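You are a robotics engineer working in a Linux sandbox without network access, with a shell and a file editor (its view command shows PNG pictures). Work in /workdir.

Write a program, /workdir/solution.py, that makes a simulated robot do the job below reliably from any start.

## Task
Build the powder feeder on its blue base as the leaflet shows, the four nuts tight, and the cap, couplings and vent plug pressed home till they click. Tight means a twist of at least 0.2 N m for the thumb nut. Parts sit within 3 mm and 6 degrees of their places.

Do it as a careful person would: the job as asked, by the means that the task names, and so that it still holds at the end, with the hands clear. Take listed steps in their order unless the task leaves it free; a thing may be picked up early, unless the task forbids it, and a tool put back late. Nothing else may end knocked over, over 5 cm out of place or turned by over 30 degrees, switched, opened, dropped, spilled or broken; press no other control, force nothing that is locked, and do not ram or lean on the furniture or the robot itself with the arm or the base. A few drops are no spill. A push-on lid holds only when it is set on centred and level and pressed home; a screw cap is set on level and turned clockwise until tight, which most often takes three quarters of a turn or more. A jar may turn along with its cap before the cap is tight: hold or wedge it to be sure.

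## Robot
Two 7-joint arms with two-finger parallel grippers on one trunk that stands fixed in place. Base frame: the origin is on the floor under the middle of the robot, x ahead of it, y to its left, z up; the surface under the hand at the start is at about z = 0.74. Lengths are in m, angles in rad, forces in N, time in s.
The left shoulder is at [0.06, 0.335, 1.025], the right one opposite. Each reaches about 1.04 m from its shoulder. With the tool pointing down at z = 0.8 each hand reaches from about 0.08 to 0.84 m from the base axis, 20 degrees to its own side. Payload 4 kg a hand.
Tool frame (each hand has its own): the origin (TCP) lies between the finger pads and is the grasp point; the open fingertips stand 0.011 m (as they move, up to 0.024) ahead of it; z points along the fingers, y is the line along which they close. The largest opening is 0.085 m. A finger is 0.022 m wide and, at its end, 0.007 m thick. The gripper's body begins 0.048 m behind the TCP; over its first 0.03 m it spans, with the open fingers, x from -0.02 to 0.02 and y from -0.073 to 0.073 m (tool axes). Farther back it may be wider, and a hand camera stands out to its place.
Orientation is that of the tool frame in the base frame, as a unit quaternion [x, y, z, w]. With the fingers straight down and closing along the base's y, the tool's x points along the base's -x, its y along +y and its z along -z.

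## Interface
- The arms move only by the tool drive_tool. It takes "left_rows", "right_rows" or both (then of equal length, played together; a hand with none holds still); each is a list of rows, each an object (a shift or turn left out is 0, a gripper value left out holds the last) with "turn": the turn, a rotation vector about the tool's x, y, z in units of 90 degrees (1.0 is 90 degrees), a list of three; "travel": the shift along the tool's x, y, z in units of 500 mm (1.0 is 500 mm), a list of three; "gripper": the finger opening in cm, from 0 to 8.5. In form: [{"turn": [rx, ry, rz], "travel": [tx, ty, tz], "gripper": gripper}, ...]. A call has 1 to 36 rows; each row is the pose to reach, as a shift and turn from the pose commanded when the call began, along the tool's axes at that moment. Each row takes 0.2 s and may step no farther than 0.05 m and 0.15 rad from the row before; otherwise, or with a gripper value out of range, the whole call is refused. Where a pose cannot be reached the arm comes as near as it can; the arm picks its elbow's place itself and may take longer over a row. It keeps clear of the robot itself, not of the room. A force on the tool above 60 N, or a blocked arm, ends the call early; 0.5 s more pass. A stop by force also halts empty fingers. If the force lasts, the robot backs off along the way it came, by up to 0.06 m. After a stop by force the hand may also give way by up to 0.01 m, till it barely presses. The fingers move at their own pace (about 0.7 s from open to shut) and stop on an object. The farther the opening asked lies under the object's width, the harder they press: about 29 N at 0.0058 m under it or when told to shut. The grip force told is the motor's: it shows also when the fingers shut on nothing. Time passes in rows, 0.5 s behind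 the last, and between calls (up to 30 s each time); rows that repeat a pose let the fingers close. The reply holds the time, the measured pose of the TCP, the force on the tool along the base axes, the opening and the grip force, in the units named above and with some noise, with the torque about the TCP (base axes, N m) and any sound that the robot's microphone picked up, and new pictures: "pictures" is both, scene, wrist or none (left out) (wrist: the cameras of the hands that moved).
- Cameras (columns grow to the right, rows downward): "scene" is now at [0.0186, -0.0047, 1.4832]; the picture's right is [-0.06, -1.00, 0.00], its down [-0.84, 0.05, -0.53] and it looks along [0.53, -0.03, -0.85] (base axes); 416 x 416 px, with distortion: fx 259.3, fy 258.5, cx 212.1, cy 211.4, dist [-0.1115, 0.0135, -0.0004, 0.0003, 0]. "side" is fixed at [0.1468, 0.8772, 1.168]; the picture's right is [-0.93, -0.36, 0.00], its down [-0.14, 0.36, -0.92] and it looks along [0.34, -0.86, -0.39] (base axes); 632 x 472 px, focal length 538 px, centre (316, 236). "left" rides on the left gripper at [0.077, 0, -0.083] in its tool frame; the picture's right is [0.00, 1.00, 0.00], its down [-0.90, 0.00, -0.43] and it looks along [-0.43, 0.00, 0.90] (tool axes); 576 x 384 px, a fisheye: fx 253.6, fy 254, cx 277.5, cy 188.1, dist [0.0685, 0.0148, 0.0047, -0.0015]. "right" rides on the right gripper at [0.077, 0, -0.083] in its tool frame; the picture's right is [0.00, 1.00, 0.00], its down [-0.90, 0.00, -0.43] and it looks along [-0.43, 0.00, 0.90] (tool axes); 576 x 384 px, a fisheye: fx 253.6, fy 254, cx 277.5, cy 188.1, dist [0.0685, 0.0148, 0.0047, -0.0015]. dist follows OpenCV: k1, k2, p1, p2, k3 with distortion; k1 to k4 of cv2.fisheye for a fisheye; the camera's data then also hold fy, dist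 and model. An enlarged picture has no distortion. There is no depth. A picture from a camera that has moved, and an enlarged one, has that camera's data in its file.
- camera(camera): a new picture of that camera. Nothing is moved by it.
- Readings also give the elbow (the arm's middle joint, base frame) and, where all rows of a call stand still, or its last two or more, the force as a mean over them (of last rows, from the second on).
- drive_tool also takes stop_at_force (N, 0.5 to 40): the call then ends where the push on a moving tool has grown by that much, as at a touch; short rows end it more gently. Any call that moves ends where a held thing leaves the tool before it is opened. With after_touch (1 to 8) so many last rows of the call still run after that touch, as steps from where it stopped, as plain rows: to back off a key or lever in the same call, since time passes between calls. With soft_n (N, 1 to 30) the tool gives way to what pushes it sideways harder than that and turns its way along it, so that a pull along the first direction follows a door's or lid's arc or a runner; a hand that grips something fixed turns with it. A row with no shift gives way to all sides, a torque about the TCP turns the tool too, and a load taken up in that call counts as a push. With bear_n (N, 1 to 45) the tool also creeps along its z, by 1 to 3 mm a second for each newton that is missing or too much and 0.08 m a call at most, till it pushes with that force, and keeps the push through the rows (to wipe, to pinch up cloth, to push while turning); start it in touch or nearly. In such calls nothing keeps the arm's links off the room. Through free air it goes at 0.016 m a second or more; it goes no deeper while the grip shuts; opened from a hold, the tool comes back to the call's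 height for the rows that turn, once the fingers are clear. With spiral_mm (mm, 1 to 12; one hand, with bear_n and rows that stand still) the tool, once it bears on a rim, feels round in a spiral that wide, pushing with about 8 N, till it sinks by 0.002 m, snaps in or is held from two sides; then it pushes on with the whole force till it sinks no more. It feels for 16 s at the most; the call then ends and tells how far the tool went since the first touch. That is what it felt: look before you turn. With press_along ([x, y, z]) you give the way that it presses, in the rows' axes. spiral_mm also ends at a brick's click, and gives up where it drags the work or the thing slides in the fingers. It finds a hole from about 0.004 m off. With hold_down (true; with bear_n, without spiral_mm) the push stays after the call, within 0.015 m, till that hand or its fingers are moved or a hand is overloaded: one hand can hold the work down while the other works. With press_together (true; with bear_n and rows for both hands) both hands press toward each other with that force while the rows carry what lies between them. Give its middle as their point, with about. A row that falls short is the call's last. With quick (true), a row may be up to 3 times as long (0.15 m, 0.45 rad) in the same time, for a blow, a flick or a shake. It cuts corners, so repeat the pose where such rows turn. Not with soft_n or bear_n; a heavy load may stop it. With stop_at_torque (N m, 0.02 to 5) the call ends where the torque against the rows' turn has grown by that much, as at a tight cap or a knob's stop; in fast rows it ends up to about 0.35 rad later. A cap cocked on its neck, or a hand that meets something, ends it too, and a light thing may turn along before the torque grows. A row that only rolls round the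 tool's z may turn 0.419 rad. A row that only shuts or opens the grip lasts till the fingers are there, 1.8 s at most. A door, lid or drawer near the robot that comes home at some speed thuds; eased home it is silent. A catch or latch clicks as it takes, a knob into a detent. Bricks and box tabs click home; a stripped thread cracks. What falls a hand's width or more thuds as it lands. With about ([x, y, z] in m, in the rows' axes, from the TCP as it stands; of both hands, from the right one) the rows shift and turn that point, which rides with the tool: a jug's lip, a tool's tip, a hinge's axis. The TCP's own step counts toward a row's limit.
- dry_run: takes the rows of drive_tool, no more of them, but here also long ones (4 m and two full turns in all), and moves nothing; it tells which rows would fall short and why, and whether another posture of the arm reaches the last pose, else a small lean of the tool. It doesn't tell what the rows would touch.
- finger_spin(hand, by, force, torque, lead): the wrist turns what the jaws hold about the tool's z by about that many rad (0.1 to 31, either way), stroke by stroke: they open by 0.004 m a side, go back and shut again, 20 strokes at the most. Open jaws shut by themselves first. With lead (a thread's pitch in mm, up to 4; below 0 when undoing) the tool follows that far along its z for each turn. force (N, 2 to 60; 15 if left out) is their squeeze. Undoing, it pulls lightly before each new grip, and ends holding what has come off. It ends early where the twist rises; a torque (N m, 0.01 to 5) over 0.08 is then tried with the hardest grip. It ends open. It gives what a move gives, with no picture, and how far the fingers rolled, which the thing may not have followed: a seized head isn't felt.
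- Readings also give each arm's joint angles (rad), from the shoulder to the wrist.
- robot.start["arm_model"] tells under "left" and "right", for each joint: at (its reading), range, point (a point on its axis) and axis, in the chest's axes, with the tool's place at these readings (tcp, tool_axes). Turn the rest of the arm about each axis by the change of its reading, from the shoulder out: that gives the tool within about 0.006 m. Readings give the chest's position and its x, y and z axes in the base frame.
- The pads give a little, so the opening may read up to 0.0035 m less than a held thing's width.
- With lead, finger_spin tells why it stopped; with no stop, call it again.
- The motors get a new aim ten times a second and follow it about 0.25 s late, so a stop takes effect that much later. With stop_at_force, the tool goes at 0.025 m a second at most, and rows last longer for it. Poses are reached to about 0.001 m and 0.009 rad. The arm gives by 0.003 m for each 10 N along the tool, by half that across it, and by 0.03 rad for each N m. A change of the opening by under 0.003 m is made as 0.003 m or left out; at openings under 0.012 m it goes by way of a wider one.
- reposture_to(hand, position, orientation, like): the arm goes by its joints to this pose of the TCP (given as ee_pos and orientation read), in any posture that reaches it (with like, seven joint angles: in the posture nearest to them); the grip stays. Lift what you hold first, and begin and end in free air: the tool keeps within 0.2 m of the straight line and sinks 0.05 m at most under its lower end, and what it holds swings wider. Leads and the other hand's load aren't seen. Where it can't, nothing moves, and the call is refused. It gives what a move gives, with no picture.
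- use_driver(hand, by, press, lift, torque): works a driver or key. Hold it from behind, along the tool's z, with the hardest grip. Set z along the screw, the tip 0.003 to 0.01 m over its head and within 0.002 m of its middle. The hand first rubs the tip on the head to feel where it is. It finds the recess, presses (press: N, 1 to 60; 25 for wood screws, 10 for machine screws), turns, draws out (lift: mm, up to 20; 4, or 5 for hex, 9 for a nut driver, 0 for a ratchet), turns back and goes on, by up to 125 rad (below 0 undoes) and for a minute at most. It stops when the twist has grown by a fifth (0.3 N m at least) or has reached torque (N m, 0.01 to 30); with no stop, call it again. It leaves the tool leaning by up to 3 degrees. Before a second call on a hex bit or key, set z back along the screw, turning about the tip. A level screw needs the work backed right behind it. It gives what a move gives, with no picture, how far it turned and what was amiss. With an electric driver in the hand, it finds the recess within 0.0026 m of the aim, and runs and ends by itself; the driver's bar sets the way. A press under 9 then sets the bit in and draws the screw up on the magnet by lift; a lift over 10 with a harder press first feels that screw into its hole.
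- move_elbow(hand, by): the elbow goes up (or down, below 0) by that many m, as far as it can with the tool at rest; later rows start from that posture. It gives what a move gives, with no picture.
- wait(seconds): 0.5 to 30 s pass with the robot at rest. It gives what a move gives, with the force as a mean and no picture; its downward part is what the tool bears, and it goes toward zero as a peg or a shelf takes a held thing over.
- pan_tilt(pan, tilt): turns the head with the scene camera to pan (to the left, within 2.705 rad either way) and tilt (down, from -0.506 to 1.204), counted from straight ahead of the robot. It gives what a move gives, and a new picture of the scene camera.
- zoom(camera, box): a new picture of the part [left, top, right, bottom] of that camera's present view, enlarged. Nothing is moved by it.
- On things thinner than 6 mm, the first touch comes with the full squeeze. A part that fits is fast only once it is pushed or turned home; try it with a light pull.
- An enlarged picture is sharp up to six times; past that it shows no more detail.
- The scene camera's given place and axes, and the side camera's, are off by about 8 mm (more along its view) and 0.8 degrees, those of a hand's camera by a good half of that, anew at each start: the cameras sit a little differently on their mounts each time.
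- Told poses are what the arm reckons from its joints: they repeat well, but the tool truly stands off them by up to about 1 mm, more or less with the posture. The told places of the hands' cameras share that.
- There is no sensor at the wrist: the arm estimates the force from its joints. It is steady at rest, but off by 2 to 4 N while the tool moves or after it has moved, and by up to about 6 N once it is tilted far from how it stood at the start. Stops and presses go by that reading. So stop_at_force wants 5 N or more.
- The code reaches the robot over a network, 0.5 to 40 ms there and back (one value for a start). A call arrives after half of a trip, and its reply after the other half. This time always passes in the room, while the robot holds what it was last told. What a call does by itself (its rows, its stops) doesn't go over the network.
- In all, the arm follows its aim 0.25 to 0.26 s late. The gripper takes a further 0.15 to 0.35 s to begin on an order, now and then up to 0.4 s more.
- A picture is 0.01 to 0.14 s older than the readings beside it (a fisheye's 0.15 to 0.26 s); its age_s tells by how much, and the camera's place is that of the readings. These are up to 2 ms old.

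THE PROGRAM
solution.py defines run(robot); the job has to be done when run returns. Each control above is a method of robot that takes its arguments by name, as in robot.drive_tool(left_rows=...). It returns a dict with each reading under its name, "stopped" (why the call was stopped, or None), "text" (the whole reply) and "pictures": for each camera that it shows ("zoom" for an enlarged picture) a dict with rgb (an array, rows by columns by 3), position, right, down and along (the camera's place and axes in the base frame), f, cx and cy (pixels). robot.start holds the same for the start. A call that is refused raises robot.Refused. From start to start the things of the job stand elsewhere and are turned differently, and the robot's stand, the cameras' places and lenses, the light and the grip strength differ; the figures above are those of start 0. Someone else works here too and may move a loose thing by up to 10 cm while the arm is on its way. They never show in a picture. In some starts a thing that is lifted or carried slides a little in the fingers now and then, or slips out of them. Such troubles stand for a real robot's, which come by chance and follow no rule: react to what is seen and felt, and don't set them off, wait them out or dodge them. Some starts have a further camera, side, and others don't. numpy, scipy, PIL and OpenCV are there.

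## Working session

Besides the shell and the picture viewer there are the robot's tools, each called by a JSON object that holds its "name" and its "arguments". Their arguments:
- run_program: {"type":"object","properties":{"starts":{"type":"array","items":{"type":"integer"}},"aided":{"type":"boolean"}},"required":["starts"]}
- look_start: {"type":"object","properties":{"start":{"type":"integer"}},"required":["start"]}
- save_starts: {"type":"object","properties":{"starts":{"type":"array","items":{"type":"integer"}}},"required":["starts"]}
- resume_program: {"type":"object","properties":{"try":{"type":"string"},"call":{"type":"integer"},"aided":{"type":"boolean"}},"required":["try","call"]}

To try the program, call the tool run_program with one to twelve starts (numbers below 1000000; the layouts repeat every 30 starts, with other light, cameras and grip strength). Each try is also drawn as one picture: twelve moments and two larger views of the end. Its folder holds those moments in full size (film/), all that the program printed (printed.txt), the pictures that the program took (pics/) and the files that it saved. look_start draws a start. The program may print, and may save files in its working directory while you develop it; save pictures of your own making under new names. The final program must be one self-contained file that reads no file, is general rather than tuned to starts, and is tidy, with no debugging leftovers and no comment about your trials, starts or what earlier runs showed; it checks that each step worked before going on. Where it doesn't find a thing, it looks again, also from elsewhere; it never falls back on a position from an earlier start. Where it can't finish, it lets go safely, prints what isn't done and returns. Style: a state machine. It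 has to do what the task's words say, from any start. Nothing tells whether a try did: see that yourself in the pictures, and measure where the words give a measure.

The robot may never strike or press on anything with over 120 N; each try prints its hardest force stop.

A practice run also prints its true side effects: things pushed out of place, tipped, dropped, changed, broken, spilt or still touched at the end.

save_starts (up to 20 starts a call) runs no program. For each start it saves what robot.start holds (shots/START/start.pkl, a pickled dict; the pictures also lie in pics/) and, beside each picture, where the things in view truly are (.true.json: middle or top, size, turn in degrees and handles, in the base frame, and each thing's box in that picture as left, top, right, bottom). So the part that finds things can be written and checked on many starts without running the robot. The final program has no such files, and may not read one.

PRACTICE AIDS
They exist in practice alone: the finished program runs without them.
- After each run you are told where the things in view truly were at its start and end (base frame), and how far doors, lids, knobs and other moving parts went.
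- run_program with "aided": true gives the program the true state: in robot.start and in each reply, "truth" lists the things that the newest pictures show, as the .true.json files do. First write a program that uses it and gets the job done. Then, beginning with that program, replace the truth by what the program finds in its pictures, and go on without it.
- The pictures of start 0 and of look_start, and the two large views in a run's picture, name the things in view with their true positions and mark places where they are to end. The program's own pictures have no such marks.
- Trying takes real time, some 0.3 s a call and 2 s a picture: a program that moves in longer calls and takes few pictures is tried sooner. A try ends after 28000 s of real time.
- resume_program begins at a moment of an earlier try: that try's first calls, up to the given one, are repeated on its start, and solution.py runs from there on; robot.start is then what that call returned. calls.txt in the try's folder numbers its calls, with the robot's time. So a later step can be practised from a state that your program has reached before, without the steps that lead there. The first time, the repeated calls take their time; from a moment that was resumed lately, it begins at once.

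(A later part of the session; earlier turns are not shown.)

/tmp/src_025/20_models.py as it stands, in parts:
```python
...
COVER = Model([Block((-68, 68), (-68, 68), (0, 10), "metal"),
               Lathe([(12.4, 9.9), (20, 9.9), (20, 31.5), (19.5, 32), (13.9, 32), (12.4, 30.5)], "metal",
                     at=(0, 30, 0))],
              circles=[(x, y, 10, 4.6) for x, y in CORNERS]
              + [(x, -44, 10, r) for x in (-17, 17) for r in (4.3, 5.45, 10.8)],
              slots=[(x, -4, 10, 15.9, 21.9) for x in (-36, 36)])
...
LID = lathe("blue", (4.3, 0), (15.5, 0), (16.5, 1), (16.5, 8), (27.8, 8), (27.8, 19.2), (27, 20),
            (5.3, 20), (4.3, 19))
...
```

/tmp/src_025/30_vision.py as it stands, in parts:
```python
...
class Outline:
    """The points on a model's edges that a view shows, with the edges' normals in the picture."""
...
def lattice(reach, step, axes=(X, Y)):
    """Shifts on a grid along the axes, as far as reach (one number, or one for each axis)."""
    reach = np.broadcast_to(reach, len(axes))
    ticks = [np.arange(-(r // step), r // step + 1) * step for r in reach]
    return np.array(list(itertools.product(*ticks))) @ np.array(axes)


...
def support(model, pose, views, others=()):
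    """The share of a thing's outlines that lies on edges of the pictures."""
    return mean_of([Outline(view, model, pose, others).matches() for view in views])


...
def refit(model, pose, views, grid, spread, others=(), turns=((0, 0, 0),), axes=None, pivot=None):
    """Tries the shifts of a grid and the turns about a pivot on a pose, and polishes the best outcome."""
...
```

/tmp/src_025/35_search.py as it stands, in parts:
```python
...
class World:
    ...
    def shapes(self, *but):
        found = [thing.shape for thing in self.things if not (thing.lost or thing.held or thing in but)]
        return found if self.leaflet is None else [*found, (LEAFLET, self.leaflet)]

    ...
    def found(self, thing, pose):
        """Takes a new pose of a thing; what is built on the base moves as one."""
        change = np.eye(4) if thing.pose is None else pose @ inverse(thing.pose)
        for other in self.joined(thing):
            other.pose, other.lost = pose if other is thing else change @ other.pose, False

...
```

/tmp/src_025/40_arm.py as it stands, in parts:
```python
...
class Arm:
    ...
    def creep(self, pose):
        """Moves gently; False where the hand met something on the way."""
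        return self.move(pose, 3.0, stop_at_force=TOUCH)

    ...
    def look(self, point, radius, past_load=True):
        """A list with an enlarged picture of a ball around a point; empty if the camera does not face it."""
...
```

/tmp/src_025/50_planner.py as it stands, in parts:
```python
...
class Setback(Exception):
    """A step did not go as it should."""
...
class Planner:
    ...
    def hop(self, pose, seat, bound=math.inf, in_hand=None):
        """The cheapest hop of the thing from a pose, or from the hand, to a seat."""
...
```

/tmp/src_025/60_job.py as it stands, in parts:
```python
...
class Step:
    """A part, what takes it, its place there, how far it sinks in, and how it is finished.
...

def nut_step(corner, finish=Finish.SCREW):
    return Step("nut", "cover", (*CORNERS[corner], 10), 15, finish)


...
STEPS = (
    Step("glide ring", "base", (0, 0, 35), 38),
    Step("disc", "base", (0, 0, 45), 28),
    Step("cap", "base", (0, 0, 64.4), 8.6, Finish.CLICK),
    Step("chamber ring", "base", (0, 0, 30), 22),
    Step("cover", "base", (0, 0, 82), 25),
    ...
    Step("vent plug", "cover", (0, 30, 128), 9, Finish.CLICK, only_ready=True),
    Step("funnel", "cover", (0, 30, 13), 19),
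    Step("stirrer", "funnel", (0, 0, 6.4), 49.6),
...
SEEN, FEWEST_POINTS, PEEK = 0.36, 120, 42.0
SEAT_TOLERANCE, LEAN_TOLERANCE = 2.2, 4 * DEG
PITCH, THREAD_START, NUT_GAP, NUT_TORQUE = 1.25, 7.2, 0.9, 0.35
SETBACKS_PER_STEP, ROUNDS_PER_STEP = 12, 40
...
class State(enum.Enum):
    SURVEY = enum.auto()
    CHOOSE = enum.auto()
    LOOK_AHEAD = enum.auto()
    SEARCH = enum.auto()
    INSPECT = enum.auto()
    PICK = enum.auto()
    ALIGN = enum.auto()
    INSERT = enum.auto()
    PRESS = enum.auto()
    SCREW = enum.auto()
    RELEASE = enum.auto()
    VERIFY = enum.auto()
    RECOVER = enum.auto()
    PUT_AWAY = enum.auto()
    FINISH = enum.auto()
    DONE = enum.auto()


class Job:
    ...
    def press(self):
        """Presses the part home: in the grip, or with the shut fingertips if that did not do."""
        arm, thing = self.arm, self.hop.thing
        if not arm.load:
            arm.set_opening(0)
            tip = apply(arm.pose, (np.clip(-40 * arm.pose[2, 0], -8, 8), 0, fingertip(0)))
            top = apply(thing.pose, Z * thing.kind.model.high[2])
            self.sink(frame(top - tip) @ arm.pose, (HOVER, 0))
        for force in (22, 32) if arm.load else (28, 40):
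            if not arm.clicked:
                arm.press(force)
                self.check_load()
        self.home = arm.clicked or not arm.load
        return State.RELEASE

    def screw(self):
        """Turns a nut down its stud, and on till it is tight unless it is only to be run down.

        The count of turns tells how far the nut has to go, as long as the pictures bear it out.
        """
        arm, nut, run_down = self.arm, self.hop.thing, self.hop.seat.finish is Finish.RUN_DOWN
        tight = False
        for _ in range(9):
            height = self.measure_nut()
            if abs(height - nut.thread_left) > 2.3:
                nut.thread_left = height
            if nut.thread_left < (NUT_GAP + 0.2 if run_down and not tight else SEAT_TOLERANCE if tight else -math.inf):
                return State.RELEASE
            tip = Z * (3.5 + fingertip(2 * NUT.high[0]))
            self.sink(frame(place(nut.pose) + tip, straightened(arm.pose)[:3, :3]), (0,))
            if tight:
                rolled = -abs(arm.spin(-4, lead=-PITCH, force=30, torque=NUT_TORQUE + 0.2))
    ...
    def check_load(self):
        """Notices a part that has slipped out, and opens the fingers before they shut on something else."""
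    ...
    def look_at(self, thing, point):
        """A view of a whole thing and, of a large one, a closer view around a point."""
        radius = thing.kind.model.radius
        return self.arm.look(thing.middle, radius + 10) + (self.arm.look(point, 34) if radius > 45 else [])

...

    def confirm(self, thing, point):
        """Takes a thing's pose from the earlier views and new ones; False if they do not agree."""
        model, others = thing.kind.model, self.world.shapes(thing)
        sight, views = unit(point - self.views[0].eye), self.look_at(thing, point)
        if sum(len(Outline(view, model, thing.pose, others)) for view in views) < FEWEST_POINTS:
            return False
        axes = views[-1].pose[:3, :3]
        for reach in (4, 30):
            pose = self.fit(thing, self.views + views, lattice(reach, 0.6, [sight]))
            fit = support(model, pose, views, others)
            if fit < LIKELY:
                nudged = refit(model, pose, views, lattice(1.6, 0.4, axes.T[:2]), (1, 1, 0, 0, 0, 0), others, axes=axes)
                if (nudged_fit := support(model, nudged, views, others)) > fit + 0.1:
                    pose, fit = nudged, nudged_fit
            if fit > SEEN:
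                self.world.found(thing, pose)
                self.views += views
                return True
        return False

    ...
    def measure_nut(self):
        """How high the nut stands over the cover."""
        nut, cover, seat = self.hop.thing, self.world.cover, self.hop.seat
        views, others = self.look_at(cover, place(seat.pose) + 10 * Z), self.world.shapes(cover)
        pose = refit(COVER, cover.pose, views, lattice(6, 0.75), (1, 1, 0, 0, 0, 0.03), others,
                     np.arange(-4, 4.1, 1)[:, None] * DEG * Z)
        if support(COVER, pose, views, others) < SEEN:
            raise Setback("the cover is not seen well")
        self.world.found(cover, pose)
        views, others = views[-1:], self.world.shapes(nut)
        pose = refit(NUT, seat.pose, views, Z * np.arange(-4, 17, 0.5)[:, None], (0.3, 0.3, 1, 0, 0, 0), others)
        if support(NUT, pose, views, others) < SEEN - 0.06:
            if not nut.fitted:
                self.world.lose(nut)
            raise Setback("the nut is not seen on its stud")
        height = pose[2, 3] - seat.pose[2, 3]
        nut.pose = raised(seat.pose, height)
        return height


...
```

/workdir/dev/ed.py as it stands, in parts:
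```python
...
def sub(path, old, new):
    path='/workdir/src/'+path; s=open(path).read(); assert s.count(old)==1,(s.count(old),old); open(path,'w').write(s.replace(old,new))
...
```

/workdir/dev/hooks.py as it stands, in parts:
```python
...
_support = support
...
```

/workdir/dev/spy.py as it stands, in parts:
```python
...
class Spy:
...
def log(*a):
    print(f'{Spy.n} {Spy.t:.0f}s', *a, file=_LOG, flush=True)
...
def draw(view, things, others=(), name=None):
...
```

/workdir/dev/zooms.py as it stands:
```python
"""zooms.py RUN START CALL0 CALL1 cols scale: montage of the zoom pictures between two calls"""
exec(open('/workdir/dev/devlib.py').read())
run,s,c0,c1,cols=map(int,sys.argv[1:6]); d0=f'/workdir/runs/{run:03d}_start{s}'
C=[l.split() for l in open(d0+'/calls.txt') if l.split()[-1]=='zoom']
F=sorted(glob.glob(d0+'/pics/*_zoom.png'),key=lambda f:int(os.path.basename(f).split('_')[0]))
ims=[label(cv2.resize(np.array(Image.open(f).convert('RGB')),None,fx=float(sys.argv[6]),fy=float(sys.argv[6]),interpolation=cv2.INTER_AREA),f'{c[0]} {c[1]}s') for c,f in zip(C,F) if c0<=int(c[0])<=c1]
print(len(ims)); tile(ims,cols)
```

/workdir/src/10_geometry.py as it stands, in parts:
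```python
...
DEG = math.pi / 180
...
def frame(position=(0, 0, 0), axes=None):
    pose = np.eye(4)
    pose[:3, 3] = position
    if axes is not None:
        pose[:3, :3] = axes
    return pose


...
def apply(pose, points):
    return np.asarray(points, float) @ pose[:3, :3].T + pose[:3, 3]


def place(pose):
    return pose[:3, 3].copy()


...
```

```bash
cd /workdir; grep -n "class Thing" -A 230 src/35_search.py | sed -n 1,260p
```

```text
392:class Thing:
393-    """A thing, where it was last seen and from where. The fitted ones are built on the base."""
394-
395-    kind: Kind
396-    pose: np.ndarray = None
397-    eye: np.ndarray = None
398-    lost: bool = True
399-    held: bool = False
400-    fitted: bool = False
401-    thread_left: float = 0.0
402-
403-    @property
404-    def shape(self):
405-        return self.kind.model, self.pose
406-
407-    @property
408-    def middle(self):
409-        return apply(self.pose, self.kind.model.middle)
410-
411-    @property
412-    def heights(self):
413-        """Its lowest and its highest z."""
414-        z = apply(self.pose, self.kind.model.corners)[:, 2]
415-        return z.min(), z.max()
416-
417-    @property
418-    def sight(self):
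419-        """The shift that takes it 1 mm higher on the line along which it was seen."""
420-        return (self.eye - self.middle) / (self.eye - self.middle)[2]
421-
422-    @property
423-    def upright(self):
424-        return self.pose[2, 2] > 0.9
425-
426-    @property
427-    def yaw_play(self):
428-        """How far a fit may turn it about the vertical; not at all where that would not show."""
429-        return 0.05 if self.kind.turns or abs(self.pose[2, 2]) < 0.9 else 0.0
430-
431-    @property
432-    def loose(self):
433-        return bool(self.kind.grips) and not (self.lost or self.held or self.fitted)
434-
435-
436-class World:
437-    def __init__(self):
438-        self.things = [Thing(kind) for kind in KINDS.values() for _ in range(4 if kind.name == "nut" else 1)]
439-        self.rack, self.base, self.cover = self.named("rack"), self.named("base"), self.named("cover")
440-        self.base.fitted = True
441-        self.leaflet, self.mirages = None, []
442-        self.extent = GROUND[0, 0, :2], GROUND[-1, -1, :2]
443-
444-    @property
445-    def feeder(self):
446-        """The widest part of the feeder, by which the whole is told."""
447-        return self.cover if self.cover.fitted else self.base
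448-
449-    def named(self, name):
450-        return next(thing for thing in self.things if thing.kind.name == name)
451-
452-    def tokens(self):
453-        """The things that can be told by their looks."""
454-        return [thing for thing in self.things if not thing.held and (thing is self.feeder or not thing.fitted)]
455-
456-    def missing(self):
457-        return [thing for thing in self.tokens() if thing.lost]
458-
459-    def shapes(self, *but):
460-        found = [thing.shape for thing in self.things if not (thing.lost or thing.held or thing in but)]
461-        return found if self.leaflet is None else [*found, (LEAFLET, self.leaflet)]
462-
463-    def joined(self, thing):
464-        return [other for other in self.things if other is thing or other.fitted and thing.fitted]
465-
466-    def found(self, thing, pose):
467-        """Takes a new pose of a thing; what is built on the base moves as one."""
468-        change = np.eye(4) if thing.pose is None else pose @ inverse(thing.pose)
469-        for other in self.joined(thing):
470-            other.pose, other.lost = pose if other is thing else change @ other.pose, False
471-
472-    def lose(self, thing):
473-        for other in self.joined(thing):
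474-            other.lost = True
475-
476-    def doubt(self, thing):
477-        """Takes a thing for lost, and asks for more proof before finding it in the same place again."""
478-        self.mirages.append((thing.kind, thing.middle))
479-        self.lose(thing)
480-
481-    def burden(self, thing):
482-        """A loose thing that lies on top of this one, or None."""
483-        return next((other for other in self.things if other.loose and other is not thing
484-                     and other.heights[0] > thing.middle[2]
485-                     and np.linalg.norm((other.middle - thing.middle)[:2]) < thing.kind.model.radius), None)
486-
487-    def fitted_at(self, kind, pose):
488-        return next((thing for thing in self.things if thing.kind is kind and thing.fitted
489-                     and np.linalg.norm(place(thing.pose) - place(pose)) < 20), None)
490-
491-    def sockets(self, kind):
492-        return [] if self.rack.lost else [self.rack.pose @ socket for socket in kind.sockets]
493-
494-    def likely_places(self, kind):
495-        return self.sockets(kind) + [thing.pose for thing in self.missing()
496-                                     if thing.kind is kind and thing.pose is not None]
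497-
498-    def review(self, station):
499-        """Takes those things for lost that a station should show well and does not."""
500-        for thing in self.tokens():
501-            if not thing.lost and station.share_shown(*thing.shape, self.shapes(*self.joined(thing))) > 0.9:
502-                if station.best_of(thing.kind, [thing.pose], self.shapes(thing), 5).score < 0.6 * PLAUSIBLE:
503-                    self.lose(thing)
504-
505-    def find_missing(self, stations, least, thorough=False):
506-        """Looks for the large things in turn, for the small ones together, and last for those under others."""
507-        search = Search(stations, self.shapes(), self.extent)
508-        for thing in self.missing():
509-            if thing.kind.model.radius > 45:
510-                floor = thing.pose[2, 3] if thing is self.cover and thing.fitted else TABLE_Z
511-                loose = bool(thing.kind.grips) and not thing.fitted
512-                self.assign(search, search.candidates(thing.kind, thorough and loose, floor=floor), least)
513-        kinds = [thing.kind for thing in self.missing() if thing.kind.model.radius <= 45]
514-        self.assign(search, [find for kind in dict.fromkeys(kinds) for find in
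515-                             search.candidates(kind, thorough, self.likely_places(kind), kinds.count(kind))], least)
516-        for top in self.things:
517-            if top.loose and not top.upright:
518-                self.find_beneath(top, search, least)
519-
520-    def find_beneath(self, top, search, least):
521-        """Tries whether a lying thing rests on a missing flat one, and so is higher than it seemed."""
522-        for kind in dict.fromkeys(thing.kind for thing in self.missing() if thing.kind.flat):
523-            lifted = replace(top, pose=frame((TABLE_Z + kind.model.high[2] - top.heights[0]) * top.sight) @ top.pose)
524-            under, known = level((*lifted.middle[:2], TABLE_Z)), [*self.shapes(top), lifted.shape]
525-            finds = [station.best_of(kind, [under], known, 0.8 * kind.model.radius)
526-                     for station in search.stations if station.views_of(place(under))]
527-            if any(find.score > least and search.is_new(find) for find in finds):
528-                top.pose = lifted.pose
529-                return self.assign(search, [best_find(finds)], least)
530-
531-    def assign(self, search, finds, least):
532-        taken = []
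533-        for find in sorted(finds, key=lambda find: -find.score):
534-            thing = next((thing for thing in self.missing() if thing.kind is find.kind), None)
535-            doubt = sum(0.1 for kind, middle in self.mirages
536-                        if kind is find.kind and np.linalg.norm(middle - find.middle) < 8)
537-            if thing and find.score > least + doubt and not any(other.claims(find) for other in taken):
538-                self.found(thing, find.pose)
539-                thing.eye = find.station.eye
540-                taken.append(find)
541-                search.explain(thing.shape)
```

```bash
cd /workdir; cat runs/025_start108/printed.txt | head -30; sed -n '480,530p' runs/025_start108/calls.txt | cut -c1-220
```

```text
Setback in screw: the cover is not seen well
Setback in align: the cover is not where it was
The feeder is built.
480 1272.9 s zoom
481 1273.9 s drive_tool
482 1343.3 s finger_spin
483 1344.4 s wait
484 1344.4 s zoom
485 1344.4 s zoom
486 1345.6 s drive_tool
487 1362.8 s finger_spin
488 1363.9 s wait
489 1363.9 s zoom
490 1363.9 s zoom
491 1365.3 s drive_tool
492 1367.0 s drive_tool
493 1367.7 s drive_tool
494 1371.5 s reposture_to
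495 1372.2 s drive_tool
496 1373.2 s wait
497 1373.2 s zoom
498 1374.5 s drive_tool
499 1378.1 s drive_tool
500 1382.8 s drive_tool
501 1383.8 s wait
502 1383.8 s zoom
503 1383.9 s zoom
504 1383.9 s zoom
505 1384.0 s zoom
506 1388.4 s drive_tool
507 1389.5 s wait
508 1389.5 s zoom
509 1389.5 s zoom
510 1391.6 s drive_tool
511 1392.6 s wait
512 1392.6 s zoom
513 1392.7 s zoom
514 1393.0 s zoom
515 1393.0 s zoom
516 1395.9 s drive_tool
517 1423.3 s finger_spin
518 1424.3 s wait
519 1424.3 s zoom
520 1424.4 s zoom
521 1425.9 s drive_tool
522 1428.0 s drive_tool
523 1429.0 s wait
524 1429.0 s zoom
525 1430.8 s drive_tool
526 1431.8 s wait
527 1431.8 s zoom
528 1431.9 s zoom
529 1432.1 s zoom
530 1432.1 s zoom
```

```bash
cd /workdir; python dev/zooms.py 025 108 478 520 4 0.45; ls runs/025_start108 | head; ls runs/025_start108/film
```

```text
19
calls.txt
film
film.png
pics
printed.txt
solution.py
00_0s.png
01_39s.png
02_74s.png
03_155s.png
04_222s.png
05_309s.png
06_533s.png
07_971s.png
08_1343s.png
09_1661s.png
10_1942s.png
11_2224s.png
```

View /tmp/m.png

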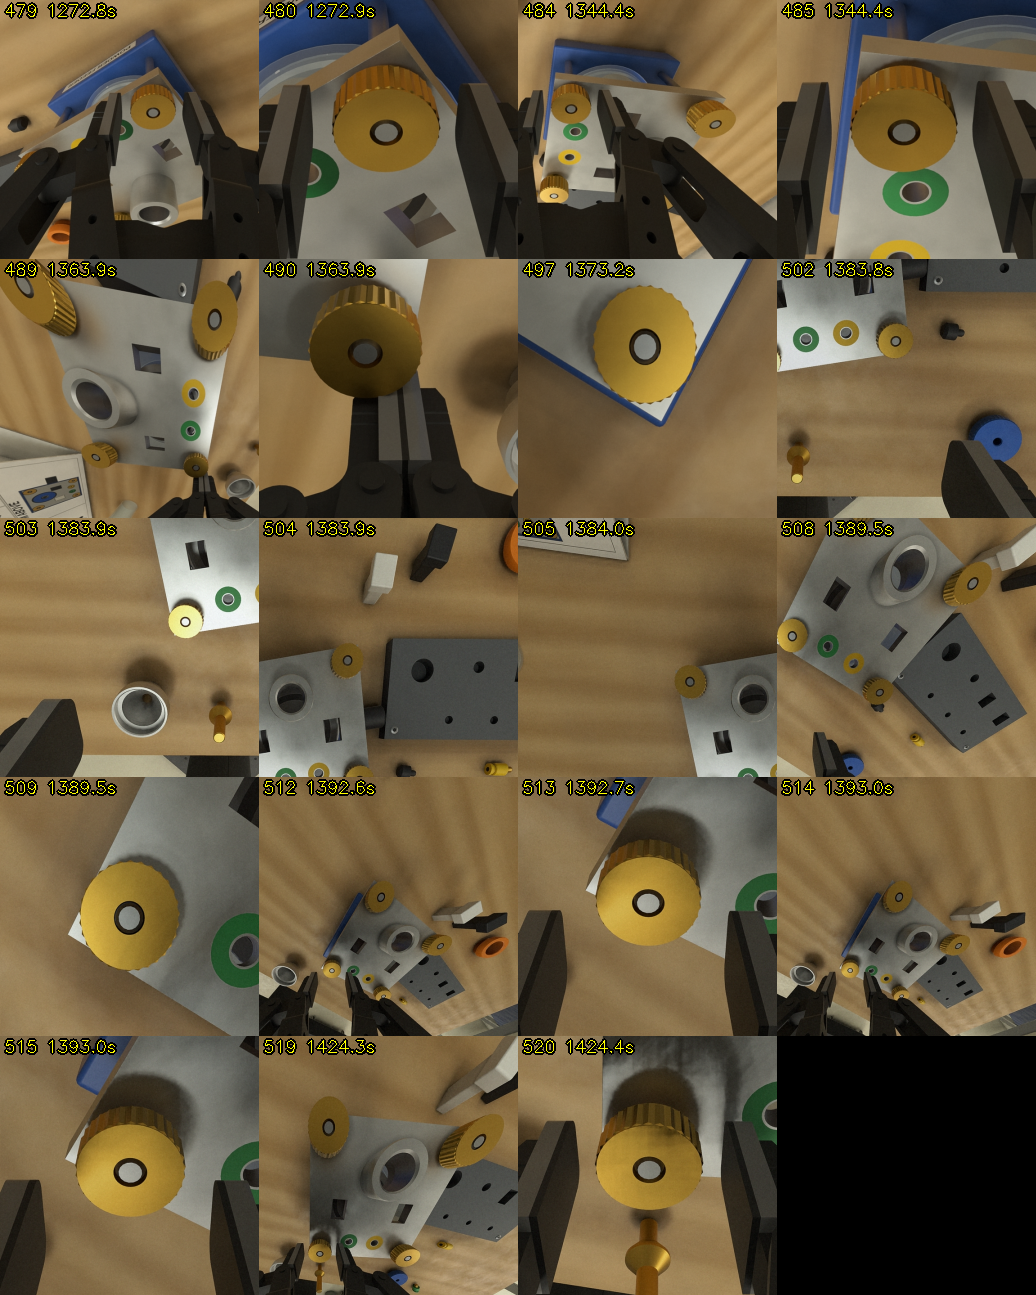

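```bash
cd /workdir
cat > /tmp/e1.py <<'EOF'
exec(open('/workdir/dev/ed.py').read())
J='/workdir/src/60_job.py'
sub(J, "    PRESS = enum.auto()\n", "    PRESS = enum.auto()\n    CENTRE = enum.auto()\n")
sub(J, '''        self.home = arm.clicked or not arm.load
        return State.RELEASE
''', '''        self.home = arm.clicked or not arm.load
        return State.CENTRE if arm.load and self.hop.seat.receiver.kind.model is LID else State.RELEASE

    def centre(self):
        """Draws the lid back over the cover's inlet, since a press drags the loose hopper to one side."""
        arm, cover, lid = self.arm, self.world.cover, self.hop.seat.receiver
        for last in (False, False, False, True):
            views = arm.look(cover.middle, COVER.radius + 10), arm.look(lid.middle, LID.radius + 10)
            cover_pose, lid_pose = map(self.locate, (cover, lid), views)
            if cover_pose is None or lid_pose is None:
                break
            self.world.found(lid, lid_pose)
            off = (place(lid_pose) - apply(cover_pose, INLET)) * [1, 1, 0]
            if last or np.linalg.norm(off) < CENTRED:
                break
            arm.creep(frame(-off * min(1, 3 / np.linalg.norm(off))) @ arm.pose)
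            self.check_load()
        return State.RELEASE
''')
sub(J, '''        views, others = self.look_at(cover, place(seat.pose) + 10 * Z), self.world.shapes(cover)
        pose = refit(COVER, cover.pose, views, lattice(6, 0.75), (1, 1, 0, 0, 0, 0.03), others,
                     np.arange(-4, 4.1, 1)[:, None] * DEG * Z)
        if support(COVER, pose, views, others) < SEEN:
            raise Setback("the cover is not seen well")
''', '''        views = self.look_at(cover, place(seat.pose) + 10 * Z)
        pose = self.locate(cover, views)
        if pose is None:
            raise Setback("the cover is not seen well")
''')
sub(J, '''    def confirm(self, thing, point):''', '''    def locate(self, thing, views):
        """The pose of a thing whose height is known; None if the views do not show it."""
        model, others = thing.kind.model, self.world.shapes(thing)
        yaws = np.arange(-4, 4.1, 1) * DEG if thing.kind.turns else [0]
        pose = refit(model, thing.pose, views, lattice(6, 0.75), (1, 1, 0, 0, 0, 0.6 * thing.yaw_play), others,
                     [Z * yaw for yaw in yaws])
        return pose if support(model, pose, views, others) >= SEEN else None

    def confirm(self, thing, point):''')
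sub(J, "SEAT_TOLERANCE, LEAN_TOLERANCE = 2.2, 4 * DEG\n", "SEAT_TOLERANCE, LEAN_TOLERANCE, CENTRED = 2.2, 4 * DEG, 0.8\n")
sub(J, '''    Step("funnel", "cover", (0, 30, 13), 19),''', '''    Step("funnel", "cover", INLET, 19),''')
sub(J, '''def nut_step(corner''', '''INLET = (0, 30, 13)


def nut_step(corner''')
EOF
python /tmp/e1.py; cat dev/ed.py; grep -n "def apply" -A6 src/10_geometry.py; grep -n "class Seat" -A40 src/50_planner.py
```

```text
import re
def sub(path, old, new):
    path='/workdir/src/'+path; s=open(path).read(); assert s.count(old)==1,(s.count(old),old); open(path,'w').write(s.replace(old,new))
def method(path,name,new,indent='    '):
    path='/workdir/src/'+path; s=open(path).read()
    m=list(re.finditer(rf'^{indent}def {name}\(.*?(?=^{indent}(def |@|# )|^\S|\Z)',s,re.S|re.M)); assert len(m)==1,(name,len(m)); m=m[0]
    tail=m[0][len(m[0].rstrip('\n')):]
    open(path,'w').write(s[:m.start()]+new.strip('\n')+tail+s[m.end():])
68:def apply(pose, points):
69-    return np.asarray(points, float) @ pose[:3, :3].T + pose[:3, 3]
70-
71-
72-def place(pose):
73-    return pose[:3, 3].copy()
74-
31:class Seat:
32-    """A place for a part, on a receiver or else on the table.
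33-
34-    The part sinks into it by entry, rests on the spot as rest tells, and is let go drop above it.
35-    """
36-
37-    receiver: Thing
38-    spot: np.ndarray
39-    entry: float
40-    finish: Finish
41-    rest: np.ndarray = field(default_factory=frame)
42-    drop: float = 0.0
43-
44-    @property
45-    def pose(self):
46-        return (self.spot if self.receiver is None else self.receiver.pose @ self.spot) @ self.rest
47-
48-    @property
49-    def goal(self):
50-        return raised(self.pose, self.drop)
51-
52-    @property
53-    def mouth(self):
54-        return place(self.goal) + self.entry * Z
55-
56-    def spun(self, angle):
57-        return replace(self, spot=self.spot @ turn_z(angle))
58-
59-
60-@dataclass(frozen=True, eq=False)
61-class Hold:
62-    """A part at the pose start between the fingers; held is its pose in the tool's frame."""
63-
64-    width: float
65-    start: np.ndarray
66-    held: np.ndarray
67-    cost: float = 0.0
68-    rough: bool = False
69-
70-
71-@dataclass(frozen=True, eq=False)Traceback (most recent call last):
  File "/tmp/e1.py", line 3, in <module>
    sub(J, "    PRESS = enum.auto()\n", "    PRESS = enum.auto()\n    CENTRE = enum.auto()\n")
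    ~~~^^^^^^^^^^^^^^^^^^^^^^^^^^^^^^^^^^^^^^^^^^^^^^^^^^^^^^^^^^^^^^^^^^^^^^^^^^^^^^^^^^^^^^^
  File "<string>", line 3, in sub
FileNotFoundError: [Errno 2] No such file or directory: '/workdir/src//workdir/src/60_job.py'
```

```bash
cd /workdir; sed -i "s#J='/workdir/src/60_job.py'#J='60_job.py'#" /tmp/e1.py; python /tmp/e1.py
cat > dev/subsets.py <<'EOF'
def prepare(job, start):
    job.steps = [s for s in STEPS if s.part in ("chamber ring", "cover", "vent plug", "funnel", "sight tube", "sieve", "lid")]
    locate = job.locate
    def logged(thing, views):
        pose = locate(thing, views)
        if views:
            p = thing.pose if pose is None else pose; m = thing.kind.model; o = job.world.shapes(thing)
            log(f' locate {thing.kind.name} sup {_support(m, p, views, o):.2f}', 'NONE' if pose is None else '', place(p), place(p)-place(thing.pose), 'pts', sum(len(Outline(v, m, p, o)) for v in views), 'tcp', place(job.arm.pose))
            Spy.k += 1; cv2.imwrite(f'd_{Spy.k:04d}_{Spy.n}_locate_{thing.kind.name}.jpg', draw(views[0], [(m, p)], o)[..., ::-1], [1, 80])
            if thing.kind.name == 'cover' and pose is not None: log('  inlet', apply(pose, INLET))
        return pose
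    job.locate = logged
EOF
python dev/build.py && python dev/lint.py; python dev/build.py dev/spy.py dev/hooks.py dev/subsets.py; cat dev/spy.py | head -50; ps aux --sort=-%cpu | head -3
```

```text
2699 lines
unused? __len__
unused? survey
unused? choose
unused? look_ahead
unused? inspect
unused? align
unused? insert
unused? screw
unused? verify
unused? recover
unused? put_away
unused local edges {'eye'}
2837 lines
import pickle, time, sys, os
np.set_printoptions(precision=2, suppress=True, linewidth=200)
_LOG = open('log.txt', 'w')
class Spy:
    "logs every call"
    n = 0; t = 0.0; truth = {}
    def __init__(s, robot):
        s.robot = robot; s.start = robot.start; s.Refused = robot.Refused
        if 'left' not in s.start.get('pictures', {}):
            s.start = {**pickle.load(open('/workdir/shots/0/start.pkl','rb')), **{k: v for k, v in robot.wait(seconds=0.5).items() if k != 'pictures'}}
    def __getattr__(s, name):
        f = getattr(s.robot, name)
        def call(**kw):
            r = f(**kw); Spy.n += 1; Spy.t = r.get('time', Spy.t)
            for th in r.get('truth') or []:
                c = np.r_[1000*np.array(th['centre']), th.get('yaw', 0), th.get('tilt', 0)]; old = Spy.truth.setdefault(th['name'], [])
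                if not any(np.abs(c-o).max() < 1.5 for o in old[-4 if 'nut' in th['name'] else -1:]):
                    if old and Spy.t > 100: log('   truth', th['name'], c)
                    old.append(c)
            if name in ('zoom', 'camera'): return r
            h = 'left' if 'left_rows' in kw or kw.get('hand') == 'left' else 'right' if 'right_rows' in kw or kw.get('hand') == 'right' else None
            opts = {k: (v if not isinstance(v, list) else np.round(v, 3).tolist()) for k, v in kw.items() if not k.endswith('_rows')}
            if name == 'dry_run':
                log('  dry', h, r['text'][:300].replace('\n', ' | ')); return r
            known = ('time', 'left_', 'right_', 'chest', 'head pan', 'left joints', 'right joints')
            extra = ' | '.join(l for l in r['text'].split('\n') if l and not l.startswith(known))
            if h:
                log(f"  {name[:5]} {h[0]} n{len(kw.get(h+'_rows', []))}", opts or '', 1000*np.array(r[h+'_ee_pos']), 'F', np.array(r[h+'_wrist_force']),
                    'w%.1f g%.0f' % (1000*r[h+'_grip_width'], r[h+'_grasp_force']), 'j', np.array(r[h+'_joint angles']).round(1), extra)
            elif extra: log('  ', name, extra)
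            return r
        return call
def log(*a):
    print(f'{Spy.n} {Spy.t:.0f}s', *a, file=_LOG, flush=True)
def show(pose):
    r = rotvec(pose)/DEG
    return f'{place(pose)} z-axis{pose[:2,2]/DEG} yaw {heading(pose)/DEG:.1f}'
def draw(view, things, others=(), name=None):
    im = view.rgb.copy()
    for m, p in things:
        o = Outline(view, m, p, [t for t in things if t[1] is not p]+list(others))
        if not len(o): continue
        off, w = o.offsets(3)
        for u, a, b in zip(o.uv, off, w):
            cv2.circle(im, (int(u[0]), int(u[1])), 1, (0, 255, 0) if b > 0.2 and abs(a) < 1.5 else (255, 0, 255), -1)
    if name: cv2.imwrite(f'd_{Spy.n:04d}_{name}.jpg', im[..., ::-1])
    return im
USER       PID %CPU %MEM    VSZ   RSS TTY      STAT START   TIME COMMAND
root      4376  0.8  0.0      0     0 ?        I    01:14   5:53 [kdamond.0]
root         1  0.6  0.3  67152 14884 ?        S<Ll Dec24   6:11 /process_api --firecracker-init --addr 0.0.0.0:2024 --max-ws-buffer-size 32768 --block-local-connections --log-vsock-port 5002 --control-vsock-port 5001 --listen-vsock-port 2024 --tcp-readiness-only --auth-required
```

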